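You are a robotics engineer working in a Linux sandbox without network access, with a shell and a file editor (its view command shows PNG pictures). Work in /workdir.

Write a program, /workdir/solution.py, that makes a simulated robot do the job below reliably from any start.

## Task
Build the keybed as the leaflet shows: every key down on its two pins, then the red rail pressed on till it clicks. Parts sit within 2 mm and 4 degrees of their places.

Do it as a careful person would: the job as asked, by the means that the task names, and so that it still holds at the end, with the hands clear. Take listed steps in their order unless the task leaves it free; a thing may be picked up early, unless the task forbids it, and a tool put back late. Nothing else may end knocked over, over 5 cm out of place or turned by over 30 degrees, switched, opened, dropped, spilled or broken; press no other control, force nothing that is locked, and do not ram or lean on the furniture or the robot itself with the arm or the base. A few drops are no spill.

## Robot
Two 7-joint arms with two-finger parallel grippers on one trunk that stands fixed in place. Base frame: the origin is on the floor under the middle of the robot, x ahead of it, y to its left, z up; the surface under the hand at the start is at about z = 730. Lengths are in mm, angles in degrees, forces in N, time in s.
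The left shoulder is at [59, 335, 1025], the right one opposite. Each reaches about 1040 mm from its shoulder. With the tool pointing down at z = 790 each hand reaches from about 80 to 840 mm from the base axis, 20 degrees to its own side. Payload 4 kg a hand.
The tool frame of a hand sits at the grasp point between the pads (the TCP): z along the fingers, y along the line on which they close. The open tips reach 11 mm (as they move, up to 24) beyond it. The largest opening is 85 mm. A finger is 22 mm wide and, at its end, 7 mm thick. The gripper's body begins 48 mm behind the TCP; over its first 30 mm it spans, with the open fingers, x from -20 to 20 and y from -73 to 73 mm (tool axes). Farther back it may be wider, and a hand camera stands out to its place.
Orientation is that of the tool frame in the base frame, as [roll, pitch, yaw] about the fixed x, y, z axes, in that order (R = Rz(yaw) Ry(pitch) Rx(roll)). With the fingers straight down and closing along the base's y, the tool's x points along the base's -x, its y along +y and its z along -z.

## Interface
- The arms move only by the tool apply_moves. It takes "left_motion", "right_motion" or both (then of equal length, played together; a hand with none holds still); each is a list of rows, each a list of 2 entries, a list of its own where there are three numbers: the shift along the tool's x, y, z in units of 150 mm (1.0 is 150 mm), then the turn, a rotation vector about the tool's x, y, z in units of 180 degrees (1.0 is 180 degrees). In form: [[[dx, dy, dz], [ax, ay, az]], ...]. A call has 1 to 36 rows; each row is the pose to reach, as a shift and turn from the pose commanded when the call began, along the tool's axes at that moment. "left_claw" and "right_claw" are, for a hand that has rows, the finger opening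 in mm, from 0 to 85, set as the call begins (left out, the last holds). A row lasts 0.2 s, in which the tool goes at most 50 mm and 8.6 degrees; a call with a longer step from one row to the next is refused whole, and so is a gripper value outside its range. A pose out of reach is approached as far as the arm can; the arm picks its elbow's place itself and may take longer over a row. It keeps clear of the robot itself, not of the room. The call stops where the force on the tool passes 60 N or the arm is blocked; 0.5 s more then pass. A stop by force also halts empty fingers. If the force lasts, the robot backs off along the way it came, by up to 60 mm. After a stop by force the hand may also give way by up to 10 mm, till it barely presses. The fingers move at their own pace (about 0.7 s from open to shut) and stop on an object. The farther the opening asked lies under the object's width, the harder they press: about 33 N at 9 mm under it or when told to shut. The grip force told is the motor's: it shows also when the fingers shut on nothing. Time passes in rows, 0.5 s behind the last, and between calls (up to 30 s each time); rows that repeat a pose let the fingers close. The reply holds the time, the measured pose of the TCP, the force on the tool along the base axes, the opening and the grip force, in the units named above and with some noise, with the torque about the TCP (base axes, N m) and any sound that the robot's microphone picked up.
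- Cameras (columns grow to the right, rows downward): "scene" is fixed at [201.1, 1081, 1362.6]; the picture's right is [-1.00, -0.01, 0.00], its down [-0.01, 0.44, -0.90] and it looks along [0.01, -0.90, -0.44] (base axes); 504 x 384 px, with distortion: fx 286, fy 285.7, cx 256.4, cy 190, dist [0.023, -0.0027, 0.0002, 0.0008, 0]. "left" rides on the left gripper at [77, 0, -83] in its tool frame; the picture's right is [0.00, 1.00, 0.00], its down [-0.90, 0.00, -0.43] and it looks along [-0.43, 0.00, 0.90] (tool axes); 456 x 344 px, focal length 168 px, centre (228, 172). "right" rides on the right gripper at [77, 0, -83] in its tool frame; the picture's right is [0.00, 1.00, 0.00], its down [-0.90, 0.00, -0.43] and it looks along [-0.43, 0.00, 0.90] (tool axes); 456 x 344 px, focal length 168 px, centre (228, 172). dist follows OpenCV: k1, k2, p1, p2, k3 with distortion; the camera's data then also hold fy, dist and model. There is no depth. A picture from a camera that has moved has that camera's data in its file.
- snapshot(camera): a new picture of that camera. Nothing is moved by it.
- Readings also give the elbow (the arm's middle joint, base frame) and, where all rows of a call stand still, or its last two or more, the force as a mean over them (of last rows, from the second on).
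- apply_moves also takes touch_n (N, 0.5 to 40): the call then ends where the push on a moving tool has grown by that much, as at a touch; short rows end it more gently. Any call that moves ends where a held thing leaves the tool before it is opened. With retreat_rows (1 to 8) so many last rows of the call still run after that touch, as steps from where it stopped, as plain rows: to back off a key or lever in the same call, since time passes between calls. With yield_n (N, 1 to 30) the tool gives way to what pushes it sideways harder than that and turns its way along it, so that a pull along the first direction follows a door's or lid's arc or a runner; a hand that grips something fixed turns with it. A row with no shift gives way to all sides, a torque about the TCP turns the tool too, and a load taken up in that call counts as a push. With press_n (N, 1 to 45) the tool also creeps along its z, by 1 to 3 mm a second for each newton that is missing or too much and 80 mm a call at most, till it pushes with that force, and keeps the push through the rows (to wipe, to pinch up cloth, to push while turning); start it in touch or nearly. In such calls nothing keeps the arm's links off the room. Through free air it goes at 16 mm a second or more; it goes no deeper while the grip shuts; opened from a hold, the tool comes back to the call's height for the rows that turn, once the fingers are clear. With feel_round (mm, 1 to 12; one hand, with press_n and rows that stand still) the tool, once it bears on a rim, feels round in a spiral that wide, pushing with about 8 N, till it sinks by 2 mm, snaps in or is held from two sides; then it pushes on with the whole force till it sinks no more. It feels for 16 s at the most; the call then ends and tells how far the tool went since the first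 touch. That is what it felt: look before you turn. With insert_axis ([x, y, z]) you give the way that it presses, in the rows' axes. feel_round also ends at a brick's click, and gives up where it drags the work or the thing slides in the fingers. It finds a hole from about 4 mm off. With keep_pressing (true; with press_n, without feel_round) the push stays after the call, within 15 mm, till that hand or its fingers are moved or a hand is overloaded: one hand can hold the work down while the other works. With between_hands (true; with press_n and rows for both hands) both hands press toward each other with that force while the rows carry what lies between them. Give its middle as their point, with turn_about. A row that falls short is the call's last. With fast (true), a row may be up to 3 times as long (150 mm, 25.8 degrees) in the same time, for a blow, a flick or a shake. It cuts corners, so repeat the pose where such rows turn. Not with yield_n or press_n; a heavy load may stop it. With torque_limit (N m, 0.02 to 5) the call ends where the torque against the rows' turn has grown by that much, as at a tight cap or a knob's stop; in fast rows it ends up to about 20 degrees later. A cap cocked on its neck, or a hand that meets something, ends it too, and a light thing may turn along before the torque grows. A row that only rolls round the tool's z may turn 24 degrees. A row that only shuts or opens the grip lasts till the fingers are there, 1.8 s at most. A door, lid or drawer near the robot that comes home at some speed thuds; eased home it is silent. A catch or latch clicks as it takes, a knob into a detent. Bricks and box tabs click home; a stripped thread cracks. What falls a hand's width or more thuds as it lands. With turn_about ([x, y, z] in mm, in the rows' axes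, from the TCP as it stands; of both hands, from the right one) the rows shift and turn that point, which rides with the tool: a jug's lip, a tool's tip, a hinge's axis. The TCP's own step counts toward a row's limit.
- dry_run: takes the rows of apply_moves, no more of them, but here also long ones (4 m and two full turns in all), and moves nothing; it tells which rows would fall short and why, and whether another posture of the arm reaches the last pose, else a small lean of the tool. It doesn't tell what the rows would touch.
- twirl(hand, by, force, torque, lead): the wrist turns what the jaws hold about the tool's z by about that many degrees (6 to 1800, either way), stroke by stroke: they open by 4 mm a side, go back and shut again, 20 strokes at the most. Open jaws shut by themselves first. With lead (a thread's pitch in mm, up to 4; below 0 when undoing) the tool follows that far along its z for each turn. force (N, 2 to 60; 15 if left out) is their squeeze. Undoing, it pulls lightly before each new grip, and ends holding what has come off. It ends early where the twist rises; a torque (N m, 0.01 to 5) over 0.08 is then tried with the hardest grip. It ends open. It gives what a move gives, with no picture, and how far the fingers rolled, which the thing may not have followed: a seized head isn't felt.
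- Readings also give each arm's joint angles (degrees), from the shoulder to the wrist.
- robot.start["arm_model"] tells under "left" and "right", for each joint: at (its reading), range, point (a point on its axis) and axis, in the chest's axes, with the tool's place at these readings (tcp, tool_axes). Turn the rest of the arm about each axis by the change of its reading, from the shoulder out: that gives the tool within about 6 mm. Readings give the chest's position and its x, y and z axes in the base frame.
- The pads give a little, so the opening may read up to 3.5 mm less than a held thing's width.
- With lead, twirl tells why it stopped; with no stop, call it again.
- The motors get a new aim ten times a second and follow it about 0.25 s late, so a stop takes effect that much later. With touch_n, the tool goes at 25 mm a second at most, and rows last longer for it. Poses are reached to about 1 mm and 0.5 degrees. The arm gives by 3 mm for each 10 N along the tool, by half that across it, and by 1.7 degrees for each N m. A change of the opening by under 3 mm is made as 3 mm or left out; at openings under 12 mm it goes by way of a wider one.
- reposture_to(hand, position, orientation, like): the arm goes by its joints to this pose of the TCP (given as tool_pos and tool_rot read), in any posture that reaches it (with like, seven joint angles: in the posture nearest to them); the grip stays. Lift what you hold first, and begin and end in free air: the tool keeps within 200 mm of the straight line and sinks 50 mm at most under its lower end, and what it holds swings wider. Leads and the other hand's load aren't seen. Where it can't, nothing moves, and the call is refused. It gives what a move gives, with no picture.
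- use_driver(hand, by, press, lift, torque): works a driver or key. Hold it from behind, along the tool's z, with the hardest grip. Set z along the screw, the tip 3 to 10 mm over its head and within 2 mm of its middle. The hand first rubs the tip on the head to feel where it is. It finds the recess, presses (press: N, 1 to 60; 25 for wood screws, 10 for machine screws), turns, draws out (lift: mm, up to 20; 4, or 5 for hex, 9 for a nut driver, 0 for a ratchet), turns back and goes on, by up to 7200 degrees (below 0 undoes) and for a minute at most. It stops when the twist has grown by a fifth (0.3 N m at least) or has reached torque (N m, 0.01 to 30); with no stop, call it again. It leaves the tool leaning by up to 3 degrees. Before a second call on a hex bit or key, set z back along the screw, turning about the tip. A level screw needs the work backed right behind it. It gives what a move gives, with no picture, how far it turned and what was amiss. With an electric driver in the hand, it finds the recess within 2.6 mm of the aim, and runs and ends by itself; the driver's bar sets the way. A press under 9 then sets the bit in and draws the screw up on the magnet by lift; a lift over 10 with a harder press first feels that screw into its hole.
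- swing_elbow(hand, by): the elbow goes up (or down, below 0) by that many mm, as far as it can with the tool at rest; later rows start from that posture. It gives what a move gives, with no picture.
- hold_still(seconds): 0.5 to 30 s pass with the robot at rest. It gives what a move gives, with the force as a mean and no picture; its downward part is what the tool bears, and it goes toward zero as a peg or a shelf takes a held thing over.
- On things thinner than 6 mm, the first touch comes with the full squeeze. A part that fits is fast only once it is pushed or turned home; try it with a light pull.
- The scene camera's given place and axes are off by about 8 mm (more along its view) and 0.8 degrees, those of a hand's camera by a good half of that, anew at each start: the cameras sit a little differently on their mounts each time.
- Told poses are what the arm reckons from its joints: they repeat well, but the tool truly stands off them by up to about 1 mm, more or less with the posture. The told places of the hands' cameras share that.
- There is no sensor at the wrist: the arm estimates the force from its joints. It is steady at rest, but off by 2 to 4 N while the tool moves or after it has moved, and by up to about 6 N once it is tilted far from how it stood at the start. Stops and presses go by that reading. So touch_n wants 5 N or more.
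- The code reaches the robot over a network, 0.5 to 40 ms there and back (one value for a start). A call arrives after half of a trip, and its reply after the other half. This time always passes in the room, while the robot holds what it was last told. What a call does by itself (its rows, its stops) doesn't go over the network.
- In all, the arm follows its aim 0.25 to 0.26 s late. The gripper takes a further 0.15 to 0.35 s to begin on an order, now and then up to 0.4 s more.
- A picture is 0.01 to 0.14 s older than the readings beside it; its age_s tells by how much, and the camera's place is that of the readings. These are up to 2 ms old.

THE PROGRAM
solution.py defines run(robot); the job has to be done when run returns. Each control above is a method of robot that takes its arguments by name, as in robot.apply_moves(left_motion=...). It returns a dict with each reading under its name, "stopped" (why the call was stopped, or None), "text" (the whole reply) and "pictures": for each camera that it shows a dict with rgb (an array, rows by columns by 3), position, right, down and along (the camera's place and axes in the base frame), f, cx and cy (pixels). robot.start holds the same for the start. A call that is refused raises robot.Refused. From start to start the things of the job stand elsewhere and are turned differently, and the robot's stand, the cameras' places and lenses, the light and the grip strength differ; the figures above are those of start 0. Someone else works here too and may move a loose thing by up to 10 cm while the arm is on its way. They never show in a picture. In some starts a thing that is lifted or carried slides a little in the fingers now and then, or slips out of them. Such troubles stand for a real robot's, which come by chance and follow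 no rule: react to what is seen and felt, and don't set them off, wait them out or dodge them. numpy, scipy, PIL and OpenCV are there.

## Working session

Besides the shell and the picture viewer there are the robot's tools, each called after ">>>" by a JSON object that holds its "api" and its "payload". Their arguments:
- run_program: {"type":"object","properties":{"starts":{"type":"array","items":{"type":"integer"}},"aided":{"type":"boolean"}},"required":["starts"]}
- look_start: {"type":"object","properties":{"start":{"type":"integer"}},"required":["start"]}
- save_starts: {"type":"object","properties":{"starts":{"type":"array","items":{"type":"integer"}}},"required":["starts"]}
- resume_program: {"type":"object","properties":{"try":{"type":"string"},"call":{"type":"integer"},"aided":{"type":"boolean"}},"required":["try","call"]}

Start 0 reads:
time_s: 0.0
left_tool_pos: [489.0, 237.0, 1044.4]
left_tool_rot: [180.0, 0.0, 180.0]
left_contact_force: [0.0, 0.0, 0.0]
left_moment: [0.0, 0.0, 0.0]
left_opening: 85.1
left_finger_force: 0.1
left_joint angles: [-14.2, 22.8, -39.1, 83.6, 14.5, 78.6, 154.5]
left_elbow: [213.0, 375.9, 1414.0]
right_tool_pos: [445.5, -113.7, 1065.9]
right_tool_rot: [180.0, 0.0, 180.0]
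right_contact_force: [0.0, 0.0, 0.0]
right_moment: [0.0, 0.0, 0.0]
right_opening: 85.1
right_finger_force: 0.0
right_joint angles: [10.5, 20.6, -27.5, 80.0, 9.4, 81.7, 142.2]
right_elbow: [204.0, -310.0, 1420.0]
chest position: [-0.0, -0.2, 1025.0]
chest axes: [[1.0, 0.0, 0.0], [0.0, 1.0, 0.0], [0.0, 0.0, 1.0]]
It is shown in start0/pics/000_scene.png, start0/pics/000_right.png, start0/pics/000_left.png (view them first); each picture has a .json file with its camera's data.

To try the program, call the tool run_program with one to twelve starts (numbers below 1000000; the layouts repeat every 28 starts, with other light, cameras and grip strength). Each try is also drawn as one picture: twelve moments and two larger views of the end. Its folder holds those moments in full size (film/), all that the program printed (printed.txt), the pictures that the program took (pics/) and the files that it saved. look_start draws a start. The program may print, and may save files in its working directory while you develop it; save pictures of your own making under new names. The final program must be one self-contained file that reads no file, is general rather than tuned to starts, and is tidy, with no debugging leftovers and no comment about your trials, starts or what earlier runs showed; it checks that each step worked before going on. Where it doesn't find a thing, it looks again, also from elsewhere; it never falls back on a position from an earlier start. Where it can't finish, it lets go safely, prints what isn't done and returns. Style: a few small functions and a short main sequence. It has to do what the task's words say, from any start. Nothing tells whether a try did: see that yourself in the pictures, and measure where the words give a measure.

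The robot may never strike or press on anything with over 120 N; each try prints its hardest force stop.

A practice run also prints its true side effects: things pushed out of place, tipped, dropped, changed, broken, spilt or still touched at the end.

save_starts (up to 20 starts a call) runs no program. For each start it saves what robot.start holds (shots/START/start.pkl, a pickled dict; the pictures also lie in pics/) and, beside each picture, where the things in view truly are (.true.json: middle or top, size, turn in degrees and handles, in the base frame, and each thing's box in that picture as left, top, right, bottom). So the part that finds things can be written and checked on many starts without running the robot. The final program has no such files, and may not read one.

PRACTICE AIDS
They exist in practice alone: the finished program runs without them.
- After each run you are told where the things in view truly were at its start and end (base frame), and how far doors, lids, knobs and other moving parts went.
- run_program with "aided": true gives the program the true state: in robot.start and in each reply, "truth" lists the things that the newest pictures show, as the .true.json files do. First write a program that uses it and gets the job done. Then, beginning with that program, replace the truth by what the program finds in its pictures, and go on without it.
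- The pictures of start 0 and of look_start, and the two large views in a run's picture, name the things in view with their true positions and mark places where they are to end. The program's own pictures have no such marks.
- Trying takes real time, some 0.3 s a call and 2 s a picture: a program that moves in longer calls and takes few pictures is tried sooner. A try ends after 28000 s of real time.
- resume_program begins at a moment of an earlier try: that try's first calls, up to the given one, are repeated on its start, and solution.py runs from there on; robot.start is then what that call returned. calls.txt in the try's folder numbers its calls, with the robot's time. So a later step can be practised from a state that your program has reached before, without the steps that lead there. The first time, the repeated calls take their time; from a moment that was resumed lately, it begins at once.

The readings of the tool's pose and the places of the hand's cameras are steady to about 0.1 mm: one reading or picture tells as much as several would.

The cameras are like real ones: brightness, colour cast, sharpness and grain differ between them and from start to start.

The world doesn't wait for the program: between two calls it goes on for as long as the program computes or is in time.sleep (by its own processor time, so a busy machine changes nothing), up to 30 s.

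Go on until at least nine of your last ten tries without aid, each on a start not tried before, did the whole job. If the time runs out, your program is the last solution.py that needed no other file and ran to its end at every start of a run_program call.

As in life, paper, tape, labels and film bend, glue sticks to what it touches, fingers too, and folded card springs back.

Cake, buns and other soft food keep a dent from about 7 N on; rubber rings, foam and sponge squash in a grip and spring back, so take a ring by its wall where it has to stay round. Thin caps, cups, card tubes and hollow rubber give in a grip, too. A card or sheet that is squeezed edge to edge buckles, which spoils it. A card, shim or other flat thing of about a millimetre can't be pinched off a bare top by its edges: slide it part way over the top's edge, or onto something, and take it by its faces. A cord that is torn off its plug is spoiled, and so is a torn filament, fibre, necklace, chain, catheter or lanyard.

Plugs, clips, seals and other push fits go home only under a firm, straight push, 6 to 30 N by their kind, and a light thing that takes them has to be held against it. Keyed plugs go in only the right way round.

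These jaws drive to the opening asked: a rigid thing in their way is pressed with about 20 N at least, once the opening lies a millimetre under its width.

```bash
cd /workdir && ls -laR . | head -50 && cat start0/pics/*.json
```

```text
.:
total 16
drwxr-xr-x  4 agent agent 4096 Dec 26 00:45 .
drwxr-xr-x 22 root  root  4096 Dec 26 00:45 ..
drwxr-xr-x  2 agent agent 4096 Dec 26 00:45 pics
drwxr-xr-x  3 agent agent 4096 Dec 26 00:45 start0

./pics:
total 8
drwxr-xr-x 2 agent agent 4096 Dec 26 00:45 .
drwxr-xr-x 4 agent agent 4096 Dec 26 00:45 ..

./start0:
total 12
drwxr-xr-x 3 agent agent 4096 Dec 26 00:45 .
drwxr-xr-x 4 agent agent 4096 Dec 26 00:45 ..
drwxr-xr-x 2 agent agent 4096 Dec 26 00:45 pics

./start0/pics:
total 836
drwxr-xr-x 2 agent agent   4096 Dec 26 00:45 .
drwxr-xr-x 3 agent agent   4096 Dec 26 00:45 ..
-rw-r--r-- 1 agent agent    193 Jan  1  1970 000_left.json
-rw-r--r-- 1 agent agent 276906 Jan  1  1970 000_left.png
-rw-r--r-- 1 agent agent    190 Jan  1  1970 000_right.json
-rw-r--r-- 1 agent agent 265201 Jan  1  1970 000_right.png
-rw-r--r-- 1 agent agent    273 Jan  1  1970 000_scene.json
-rw-r--r-- 1 agent agent 289624 Jan  1  1970 000_scene.png
{"position": [411.7, 236.9, 1127.8], "right": [-0.0007, 1.0, 0.0006], "down": [0.9026, 0.0003, 0.4304], "along": [0.4304, 0.0009, -0.9026], "f": 168.4, "cx": 228.0, "cy": 172.0, "age_s": 0.037}{"position": [367.5, -114.1, 1147.9], "right": [-0.0004, 1.0, 0.0002], "down": [0.9028, 0.0002, 0.43], "along": [0.43, 0.0003, -0.9028], "f": 168.4, "cx": 228.0, "cy": 172.0, "age_s": 0.029}{"position": [201.1, 1081.0, 1362.6], "right": [-0.9999, -0.0148, 0.0], "down": [-0.0065, 0.4419, -0.897], "along": [0.0133, -0.8969, -0.442], "f": 286.0, "cx": 256.4, "cy": 190.0, "fy": 285.7, "dist": [0.023, -0.0027, 0.0002, 0.0008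, 0], "model": "radial", "age_s": 0.018}
```

View /workdir/start0/pics/000_scene.png

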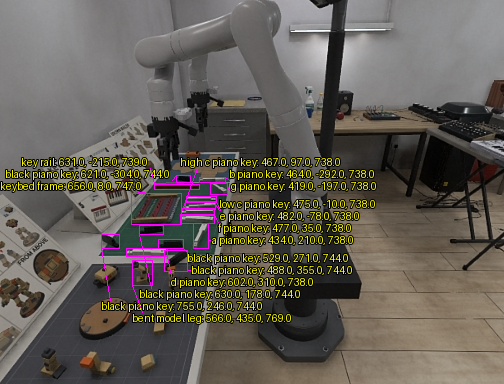

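View /workdir/start0/pics/000_right.png

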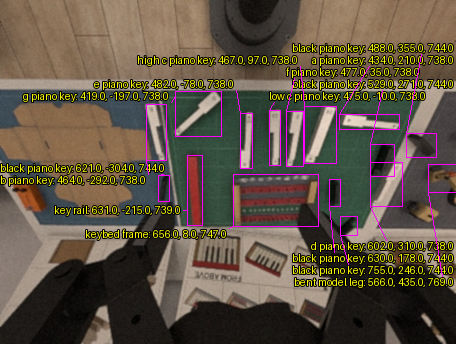

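View /workdir/start0/pics/000_left.png

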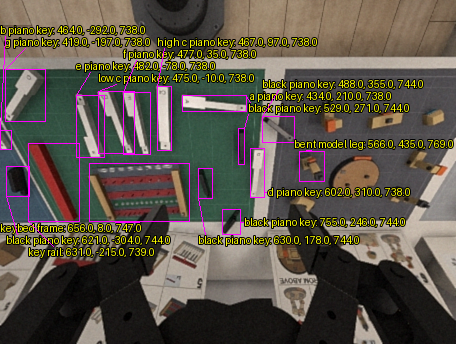

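>>> {"api": "save_starts", "payload": {"starts": [0,1,2,3,4,5,6,7,8,9,10,11,12,13]}}

```text
shots/0: start.pkl, pics/000_scene.true.json, pics/000_right.true.json, pics/000_left.true.json
shots/1: start.pkl, pics/000_scene.true.json, pics/000_right.true.json, pics/000_left.true.json
shots/2: start.pkl, pics/000_scene.true.json, pics/000_right.true.json, pics/000_left.true.json
shots/3: start.pkl, pics/000_scene.true.json, pics/000_right.true.json, pics/000_left.true.json
shots/4: start.pkl, pics/000_scene.true.json, pics/000_right.true.json, pics/000_left.true.json
shots/5: start.pkl, pics/000_scene.true.json, pics/000_right.true.json, pics/000_left.true.json
shots/6: start.pkl, pics/000_scene.true.json, pics/000_right.true.json, pics/000_left.true.json
shots/7: start.pkl, pics/000_scene.true.json, pics/000_right.true.json, pics/000_left.true.json
shots/8: start.pkl, pics/000_scene.true.json, pics/000_right.true.json, pics/000_left.true.json
shots/9: start.pkl, pics/000_scene.true.json, pics/000_right.true.json, pics/000_left.true.json
shots/10: start.pkl, pics/000_scene.true.json, pics/000_right.true.json, pics/000_left.true.json
shots/11: start.pkl, pics/000_scene.true.json, pics/000_right.true.json, pics/000_left.true.json
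shots/12: start.pkl, pics/000_scene.true.json, pics/000_right.true.json, pics/000_left.true.json
shots/13: start.pkl, pics/000_scene.true.json, pics/000_right.true.json, pics/000_left.true.json
```

```bash
cd /workdir && nproc && free -g && python3 -c "import numpy, scipy, cv2, PIL, sys; print(sys.version, numpy.__version__, scipy.__version__, cv2.__version__, PIL.__version__)"; pip list 2>/dev/null | head -50
```

```text
2
               total        used        free      shared  buff/cache   available
Mem:               3           0           3           0           0           3
Swap:              0           0           0
3.13.15 (main, Aug  5 2026, 12:25:43) [GCC 15.3.0] 2.3.5 1.16.1 4.12.0 12.3.0
```

```bash
cd /workdir && ls -R shots/0 && cat shots/0/pics/000_right.true.json && echo && python3 -c "
import pickle
s=pickle.load(open('shots/0/start.pkl','rb'))
for k,v in s.items():
    if k=='pictures':
        for c,p in v.items(): print(c,{a:(b if a!='rgb' else b.shape) for a,b in p.items()})
    else: print(k,':',v)
"
```

```text
shots/0:
pics
start.pkl

shots/0/pics:
000_left.json
000_left.png
000_left.true.json
000_right.json
000_right.png
000_right.true.json
000_scene.json
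000_scene.png
000_scene.true.json
{"time_s": 0.0, "things": [{"name": "keybed frame", "centre": [656.0, 8.0, 747.0], "size": [224.0, 158.0, 34.0], "yaw": -86.0, "tilt": 0, "foot_top_z": [730.0, 764.0], "box": [233, 174, 318, 226]}, {"name": "low c piano key", "centre": [475.0, -10.0, 738.0], "size": [22.0, 135.0, 17.0], "yaw": -84.0, "tilt": 0, "foot_top_z": [730.0, 747.0], "box": [269, 110, 280, 165]}, {"name": "black piano key", "centre": [529.0, 271.0, 744.0], "size": [12.0, 86.0, 28.0], "yaw": -87.0, "tilt": 0, "foot_top_z": [730.0, 758.0], "box": [370, 144, 394, 176]}, {"name": "d piano key", "centre": [602.0, 310.0, 738.0], "size": [22.0, 135.0, 17.0], "yaw": -92.0, "tilt": 0, "foot_top_z": [730.0, 747.0], "box": [370, 162, 402, 206]}, {"name": "black piano key", "centre": [621.0, -304.0, 744.0], "size": [12.0, 86.0, 28.0], "yaw": -107.0, "tilt": 0, "foot_top_z": [730.0, 758.0], "box": [158, 175, 169, 201]}, {"name": "e piano key", "centre": [482.0, -78.0, 738.0], "size": [22.0, 135.0, 17.0], "yaw": 90.0, "tilt": 0, "foot_top_z": [730.0, 747.0], "box": [240, 113, 252, 168]}, {"name": "f piano key", "centre": [477.0, 35.0, 738.0], "size": [22.0, 135.0, 17.0], "yaw": -90.0, "tilt": 0, "foot_top_z": [730.0, 747.0], "box": [286, 111, 303, 166]}, {"name": "black piano key", "centre": [630.0, 178.0, 744.0], "size": [12.0, 86.0, 28.0], "yaw": -78.0, "tilt": 0, "foot_top_z": [730.0, 758.0], "box": [329, 179, 340, 206]}, {"name": "g piano key", "centre": [419.0, -197.0, 738.0], "size": [22.0, 135.0, 17.0], "yaw": -141.0, "tilt": 0, "foot_top_z": [730.0, 747.0], "box": [175, 91, 221, 136]}, {"name": "black piano key", "centre": [755.0, 246.0, 744.0], "size": [12.0, 86.0, 28.0], "yaw": 59.0, "tilt": 0, "foot_top_z": [730.0, 758.0], "box": [340, 216, 357, 235]}, {"name": "a piano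 key", "centre": [434.0, 210.0, 738.0], "size": [22.0, 135.0, 17.0], "yaw": -6.0, "tilt": 0, "foot_top_z": [730.0, 747.0], "box": [339, 114, 399, 129]}, {"name": "black piano key", "centre": [488.0, 355.0, 744.0], "size": [12.0, 86.0, 28.0], "yaw": -35.0, "tilt": 0, "foot_top_z": [730.0, 758.0], "box": [406, 133, 436, 157]}, {"name": "b piano key", "centre": [464.0, -292.0, 738.0], "size": [22.0, 135.0, 17.0], "yaw": -87.0, "tilt": 0, "foot_top_z": [730.0, 747.0], "box": [146, 104, 166, 160]}, {"name": "high c piano key", "centre": [467.0, 97.0, 738.0], "size": [22.0, 135.0, 17.0], "yaw": -97.0, "tilt": 0, "foot_top_z": [730.0, 747.0], "box": [304, 106, 336, 163]}, {"name": "key rail", "centre": [631.0, -215.0, 739.0], "size": [224.0, 24.0, 18.0], "yaw": -1.0, "tilt": 0, "foot_top_z": [730.0, 748.0], "box": [187, 155, 202, 225]}, {"name": "bent model leg", "centre": [566.0, 435.0, 769.0], "size": [24.0, 44.0, 79.0], "yaw": -70.0, "tilt": 0, "foot_top_z": [730.0, 809.0], "box": [428, 164, 456, 192]}]}
stopped : None
text : time_s: 0.0
left_tool_pos: [489.0, 237.0, 1044.4]
left_tool_rot: [180.0, 0.0, 180.0]
left_contact_force: [0.0, 0.0, 0.0]
left_moment: [0.0, 0.0, 0.0]
left_opening: 85.1
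left_finger_force: 0.1
left_joint angles: [-14.2, 22.8, -39.1, 83.6, 14.5, 78.6, 154.5]
left_elbow: [213.0, 375.9, 1414.0]
right_tool_pos: [445.5, -113.7, 1065.9]
right_tool_rot: [180.0, 0.0, 180.0]
right_contact_force: [0.0, 0.0, 0.0]
right_moment: [0.0, 0.0, 0.0]
right_opening: 85.1
right_finger_force: 0.0
right_joint angles: [10.5, 20.6, -27.5, 80.0, 9.4, 81.7, 142.2]
right_elbow: [204.0, -310.0, 1420.0]
chest position: [-0.0, -0.2, 1025.0]
chest axes: [[1.0, 0.0, 0.0], [0.0, 1.0, 0.0], [0.0, 0.0, 1.0]]
time_s : 0.0
left_tool_pos : [489.0, 237.0, 1044.4]
left_tool_rot : [180.0, 0.0, 180.0]
left_contact_force : [0.0, 0.0, 0.0]
left_moment : [0.0, 0.0, 0.0]
left_opening : 85.1
left_finger_force : 0.1
left_joint angles : [-14.2, 22.8, -39.1, 83.6, 14.5, 78.6, 154.5]
left_elbow : [213.0, 375.9, 1414.0]
right_tool_pos : [445.5, -113.7, 1065.9]
right_tool_rot : [180.0, 0.0, 180.0]
right_contact_force : [0.0, 0.0, 0.0]
right_moment : [0.0, 0.0, 0.0]
right_opening : 85.1
right_finger_force : 0.0
right_joint angles : [10.5, 20.6, -27.5, 80.0, 9.4, 81.7, 142.2]
right_elbow : [204.0, -310.0, 1420.0]
chest position : [-0.0, -0.2, 1025.0]
chest axes : [[1.0, 0.0, 0.0], [0.0, 1.0, 0.0], [0.0, 0.0, 1.0]]
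scene {'position': array([ 201.1, 1081. , 1362.6]), 'right': array([-0.9999, -0.0148,  0.    ]), 'down': array([-0.0065,  0.4419, -0.897 ]), 'along': array([ 0.0133, -0.8969, -0.442 ]), 'f': 286.0, 'cx': 256.4, 'cy': 190.0, 'fy': 285.7, 'dist': array([ 0.023 , -0.0027,  0.0002,  0.0008,  0.    ]), 'model': 'radial', 'age_s': 0.018, 'rgb': (384, 504, 3)}
right {'position': array([ 367.5, -114.1, 1147.9]), 'right': array([-4.e-04,  1.e+00,  2.e-04]), 'down': array([9.028e-01, 2.000e-04, 4.300e-01]), 'along': array([ 4.300e-01,  3.000e-04, -9.028e-01]), 'f': 168.4, 'cx': 228.0, 'cy': 172.0, 'age_s': 0.029, 'rgb': (344, 456, 3)}
left {'position': array([ 411.7,  236.9, 1127.8]), 'right': array([-7.e-04,  1.e+00,  6.e-04]), 'down': array([9.026e-01, 3.000e-04, 4.304e-01]), 'along': array([ 4.304e-01,  9.000e-04, -9.026e-01]), 'f': 168.4, 'cx': 228.0, 'cy': 172.0, 'age_s': 0.037, 'rgb': (344, 456, 3)}
arm_model : {'left': {'at': [-14.22, 22.84, -39.07, 83.6, 14.46, 78.63, 154.51], 'range': [[-175.0, 175.0], [-126.0, 126.0], [-175.0, 175.0], [2.0, 145.0], [-175.0, 175.0], [-117.0, 117.0], [-175.0, 175.0]], 'point': [[60.0, 330.0, -128.4], [58.7, 335.2, 0.0], [136.3, 361.4, 193.9], [213.1, 375.8, 389.3], [395.2, 282.1, 349.9], [488.8, 237.3, 329.0], [488.8, 237.1, 161.5]], 'axis': [[0.0, 0.0, -1.0], [-0.2456, 0.9694, 0.0], [0.3763, 0.0953, 0.9216], [0.3724, 0.8952, -0.2447], [0.885, -0.422, -0.1968], [0.4304, 0.9026, 0.0002], [0.0003, 0.0, -1.0]], 'slides': [False, False, False, False, False, False, False], 'tcp': [488.9, 237.1, 19.5], 'tool_axes': [[-1.0, 0.0, -0.0003], [0.0, 1.0, 0.0], [0.0003, 0.0, -1.0]]}, 'right': {'at': [10.46, 20.56, -27.46, 80.03, 9.43, 81.7, 142.2], 'range': [[-175.0, 175.0], [-126.0, 126.0], [-175.0, 175.0], [2.0, 145.0], [-175.0, 175.0], [-117.0, 117.0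], [-175.0, 175.0]], 'point': [[60.0, -330.0, -128.4], [61.0, -335.3, 0.0], [134.8, -328.1, 197.0], [203.7, -309.7, 395.0], [363.0, -178.2, 365.9], [445.7, -113.9, 350.5], [445.5, -113.8, 183.1]], 'axis': [[0.0, 0.0, 1.0], [-0.1816, 0.9834, 0.0], [-0.3454, -0.0638, -0.9363], [-0.5857, 0.7942, 0.162], [-0.782, -0.6063, 0.1448], [-0.6127, 0.7903, -0.0001], [0.0003, 0.0003, 1.0]], 'slides': [False, False, False, False, False, False, False], 'tcp': [445.5, -113.8, 41.0], 'tool_axes': [[-1.0, 0.0002, 0.0003], [0.0002, 1.0, -0.0003], [-0.0003, -0.0003, -1.0]]}}
```

```bash
cd /workdir && mkdir -p v && cat > up.py <<'E'
import sys,cv2
def up(src,dst,s=3,box=None):
    im=cv2.imread(src)
    if box: im=im[box[1]:box[3],box[0]:box[2]]
    cv2.imwrite(dst,cv2.resize(im,None,fx=s,fy=s,interpolation=cv2.INTER_CUBIC))
if __name__=='__main__':
    a=sys.argv
    up(a[1],a[2],float(a[3]) if len(a)>3 else 3,[int(x) for x in a[4:8]] if len(a)>4 else None)
E
python3 up.py shots/0/pics/000_right.png v/a.png 3; python3 up.py shots/0/pics/000_left.png v/b.png 3; python3 up.py shots/0/pics/000_scene.png v/c.png 5 0 100 270 384
```

```text
(no output)
```

View /workdir/v/a.png

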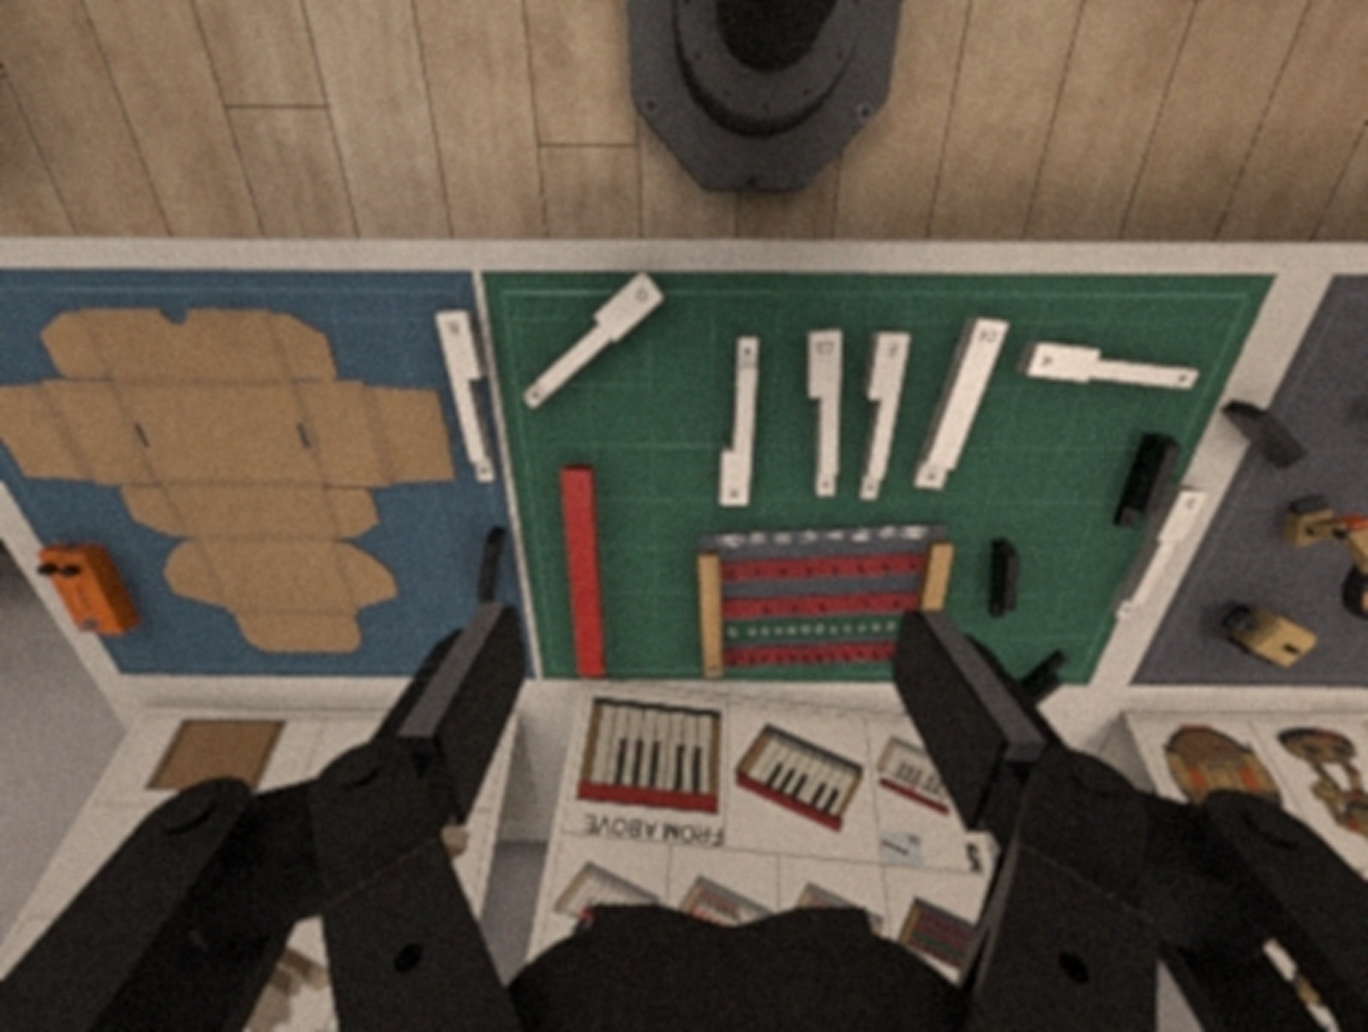

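View /workdir/v/b.png

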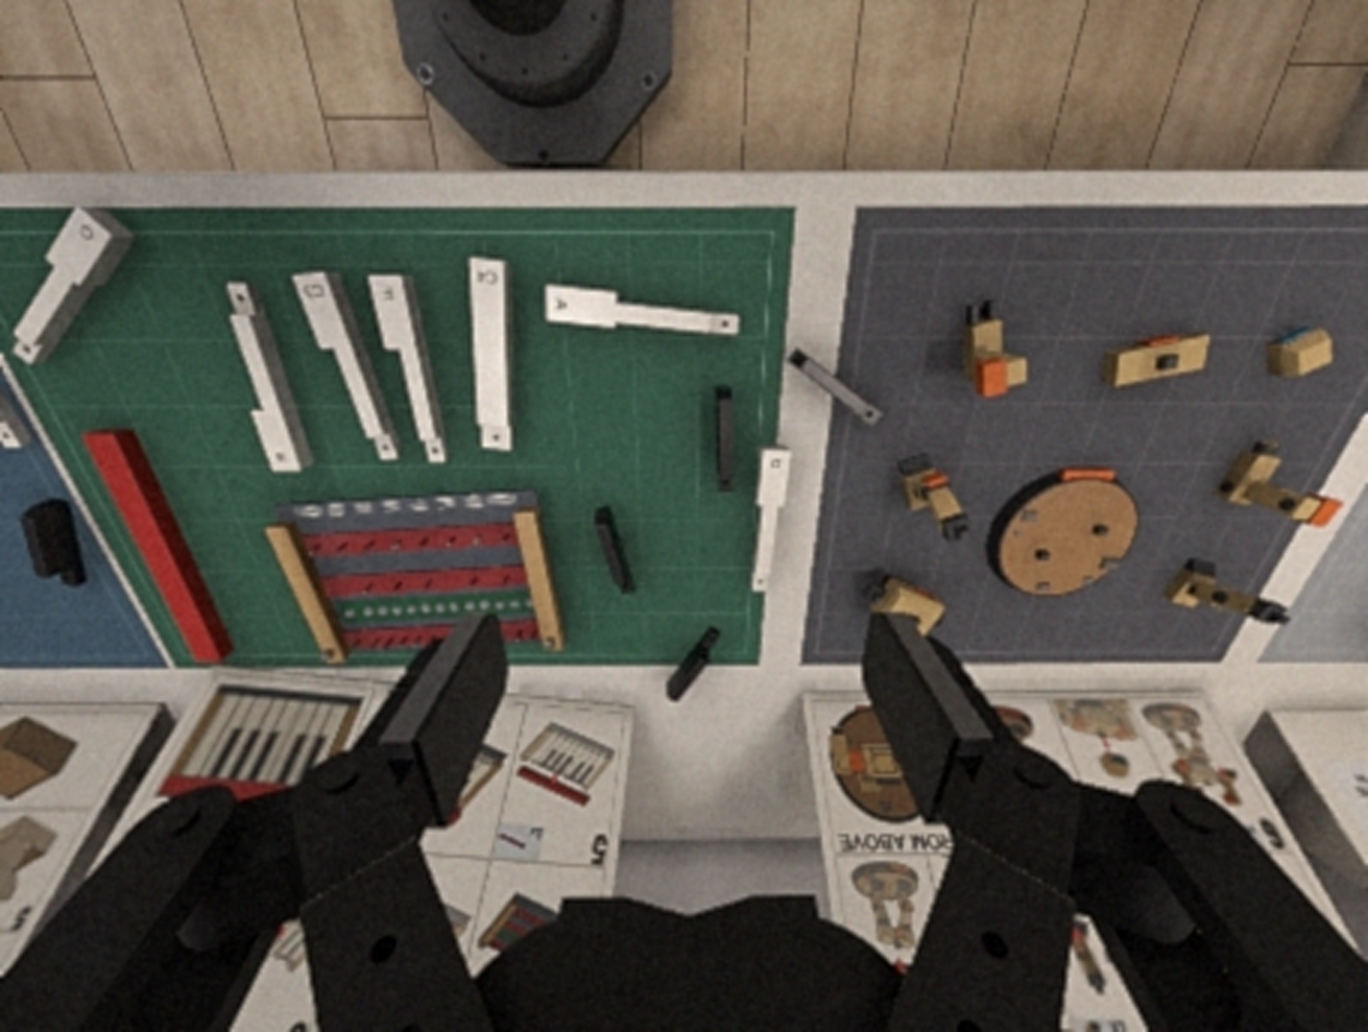

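View /workdir/v/c.png

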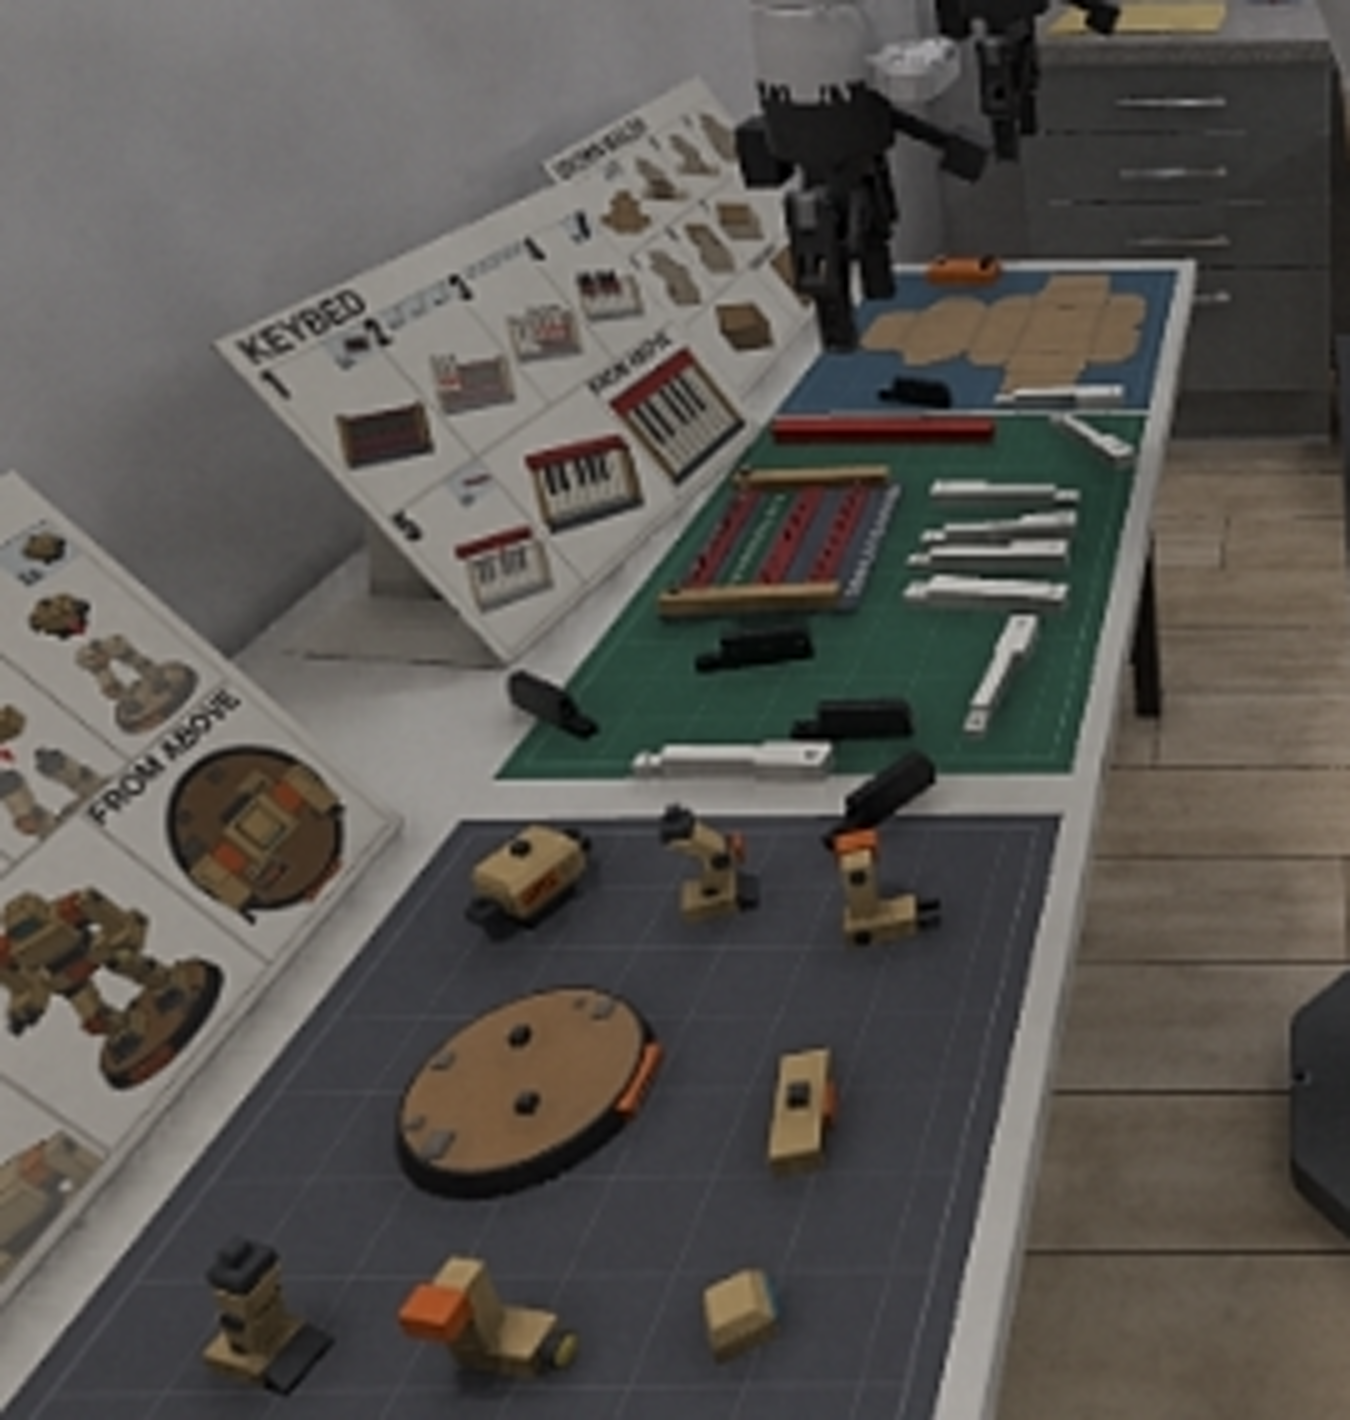

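>>> {"api": "save_starts", "payload": {"starts": [14,15,16,17,18,19,20,21,22,23,24,25,26,27]}}

```text
shots/14: start.pkl, pics/000_scene.true.json, pics/000_right.true.json, pics/000_left.true.json
shots/15: start.pkl, pics/000_scene.true.json, pics/000_right.true.json, pics/000_left.true.json
shots/16: start.pkl, pics/000_scene.true.json, pics/000_right.true.json, pics/000_left.true.json
shots/17: start.pkl, pics/000_scene.true.json, pics/000_right.true.json, pics/000_left.true.json
shots/18: start.pkl, pics/000_scene.true.json, pics/000_right.true.json, pics/000_left.true.json
shots/19: start.pkl, pics/000_scene.true.json, pics/000_right.true.json, pics/000_left.true.json
shots/20: start.pkl, pics/000_scene.true.json, pics/000_right.true.json, pics/000_left.true.json
shots/21: start.pkl, pics/000_scene.true.json, pics/000_right.true.json, pics/000_left.true.json
shots/22: start.pkl, pics/000_scene.true.json, pics/000_right.true.json, pics/000_left.true.json
shots/23: start.pkl, pics/000_scene.true.json, pics/000_right.true.json, pics/000_left.true.json
shots/24: start.pkl, pics/000_scene.true.json, pics/000_right.true.json, pics/000_left.true.json
shots/25: start.pkl, pics/000_scene.true.json, pics/000_right.true.json, pics/000_left.true.json
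shots/26: start.pkl, pics/000_scene.true.json, pics/000_right.true.json, pics/000_left.true.json
shots/27: start.pkl, pics/000_scene.true.json, pics/000_right.true.json, pics/000_left.true.json
```

```bash
cd /workdir && cat > mont.py <<'E'
import cv2,numpy as np,sys
def mont(files,dst,cols=3,s=1,labels=True):
    ims=[]
    for f in files:
        im=cv2.imread(f) if isinstance(f,str) else f
        if s!=1: im=cv2.resize(im,None,fx=s,fy=s,interpolation=cv2.INTER_CUBIC)
        if labels and isinstance(f,str): cv2.putText(im,f[-34:],(3,12),0,0.4,(0,255,255),1)
        ims.append(im)
    h=max(i.shape[0] for i in ims);w=max(i.shape[1] for i in ims)
    rows=(len(ims)+cols-1)//cols
    M=np.zeros((rows*h,cols*w,3),np.uint8)
    for k,i in enumerate(ims): M[k//cols*h:k//cols*h+i.shape[0],k%cols*w:k%cols*w+i.shape[1]]=i
    cv2.imwrite(dst,M)
if __name__=='__main__':
    mont(sys.argv[4:],sys.argv[1],int(sys.argv[2]),float(sys.argv[3]))
E
python3 mont.py v/a.png 4 1 $(for i in 1 2 3 4 5 6 7 8; do echo shots/$i/pics/000_right.png shots/$i/pics/000_left.png; done)
```

```text
(no output)
```

View /workdir/v/a.png

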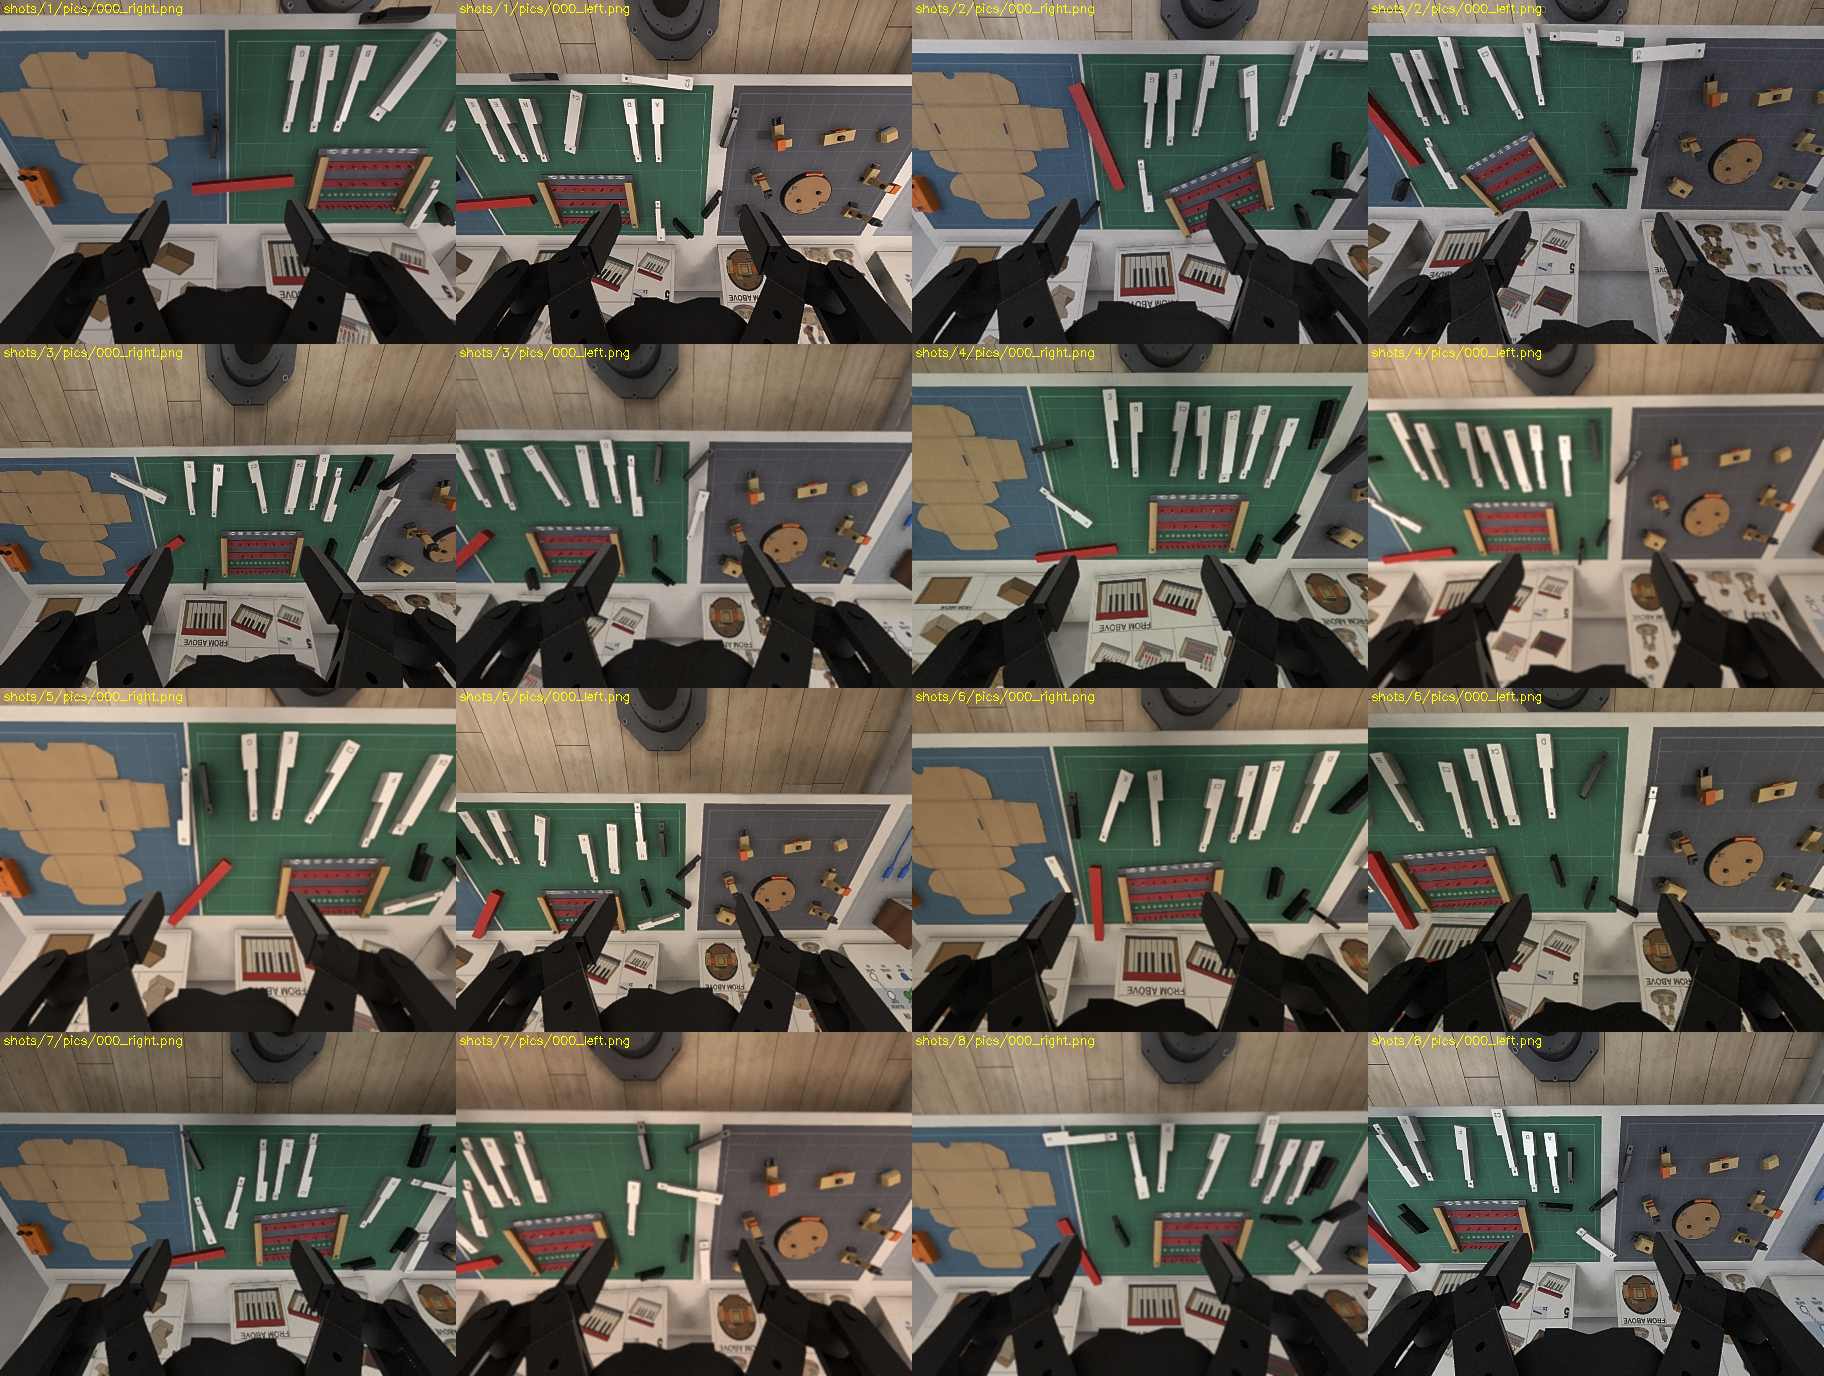

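```bash
cd /workdir && cat > stats.py <<'E'
import json,pickle,numpy as np
def truth(s):
    T={}
    for c in ('scene','left','right'):
        for t in json.load(open(f'shots/{s}/pics/000_{c}.true.json'))['things']:
            T[(t['name'],tuple(t['centre']))]=t
    return list(T.values())
if __name__=='__main__':
  allp={}
  for s in range(28):
    st=pickle.load(open(f'shots/{s}/start.pkl','rb'))
    T=truth(s)
    fr=[t for t in T if t['name']=='keybed frame'][0]
    ra=[t for t in T if t['name']=='key rail'][0]
    print(s,len(T),'frame',fr['centre'],fr['yaw'],'rail',ra['centre'],ra['yaw'],'f',st['pictures']['left']['f'],st['pictures']['right']['f'],st['left_tool_pos'],st['right_tool_pos'],st['chest position'], st['pictures']['left']['rgb'].shape)
    for t in T: allp.setdefault(t['name'],[]).append(t['centre']+[t['yaw'],t['tilt']]+t['size'])
  for k,v in allp.items():
    v=np.array(v);print(k,len(v),v.min(0),v.max(0))
E
python3 stats.py
```

```text
0 16 frame [656.0, 8.0, 747.0] -86.0 rail [631.0, -215.0, 739.0] -1.0 f 168.4 168.4 [489.0, 237.0, 1044.4] [445.5, -113.7, 1065.9] [-0.0, -0.2, 1025.0] (344, 456, 3)
1 16 frame [639.0, -180.0, 747.0] -90.0 rail [643.0, -445.0, 739.0] -84.0 f 168.4 168.4 [456.7, 53.8, 1018.7] [533.1, -477.7, 979.9] [-0.0, -0.0, 1024.7] (344, 456, 3)Traceback (most recent call last):
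  File "/workdir/stats.py", line 16, in <module>
    for t in T: allp.setdefault(t['name'],[]).append(t['centre']+[t['yaw'],t['tilt']]+t['size'])
                                                                  ~^^^^^^^
KeyError: 'yaw'
```

>>> {"api": "look_start", "payload": {"start": 2}}

```text
time_s: 0.0
left_tool_pos: [538.7, 73.3, 1046.9]
left_tool_rot: [-180.0, 0.0, -179.9]
left_contact_force: [0.0, 0.0, 0.0]
left_moment: [0.0, 0.0, 0.0]
left_opening: 85.0
left_finger_force: 0.1
left_joint angles: [13.5, 36.2, -30.4, 60.0, 17.4, 87.9, 140.3]
left_elbow: [301.0, 277.8, 1366.0]
right_tool_pos: [496.9, -321.2, 1000.3]
right_tool_rot: [180.0, 0.0, 180.0]
right_contact_force: [0.0, 0.0, 0.0]
right_moment: [0.0, 0.0, 0.0]
right_opening: 85.0
right_finger_force: 0.1
right_joint angles: [-42.4, 43.4, -81.4, 89.2, 43.0, 84.7, 139.2]
right_elbow: [263.1, -529.9, 1335.0]
chest position: [0.1, 0.1, 1024.8]
chest axes: [[1.0, 0.0, 0.0], [0.0, 1.0, 0.0], [0.0, 0.0, 1.0]]
pictures: runs/003_start2/pics/000_scene.png, runs/003_start2/pics/000_right.png, runs/003_start2/pics/000_left.png
```

```bash
cd /workdir && sed -i "s/t\['centre'\]+\[t\['yaw'\],t\['tilt'\]\]+t\['size'\]/t['centre']+[t.get('yaw',0),t.get('tilt',0)]+t['size']/" stats.py && python3 stats.py; python3 mont.py v/a.png 2 2 runs/003_start2/pics/*.png
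```

```text
0 16 frame [656.0, 8.0, 747.0] -86.0 rail [631.0, -215.0, 739.0] -1.0 f 168.4 168.4 [489.0, 237.0, 1044.4] [445.5, -113.7, 1065.9] [-0.0, -0.2, 1025.0] (344, 456, 3)
1 16 frame [639.0, -180.0, 747.0] -90.0 rail [643.0, -445.0, 739.0] -84.0 f 168.4 168.4 [456.7, 53.8, 1018.7] [533.1, -477.7, 979.9] [-0.0, -0.0, 1024.7] (344, 456, 3)Traceback (most recent call last):
  File "/workdir/stats.py", line 16, in <module>
    for t in T: allp.setdefault(t['name'],[]).append(t['centre']+[t.get('yaw',0),t.get('tilt',0)]+t['size'])
                                                                                                  ~^^^^^^^^
KeyError: 'size'
```

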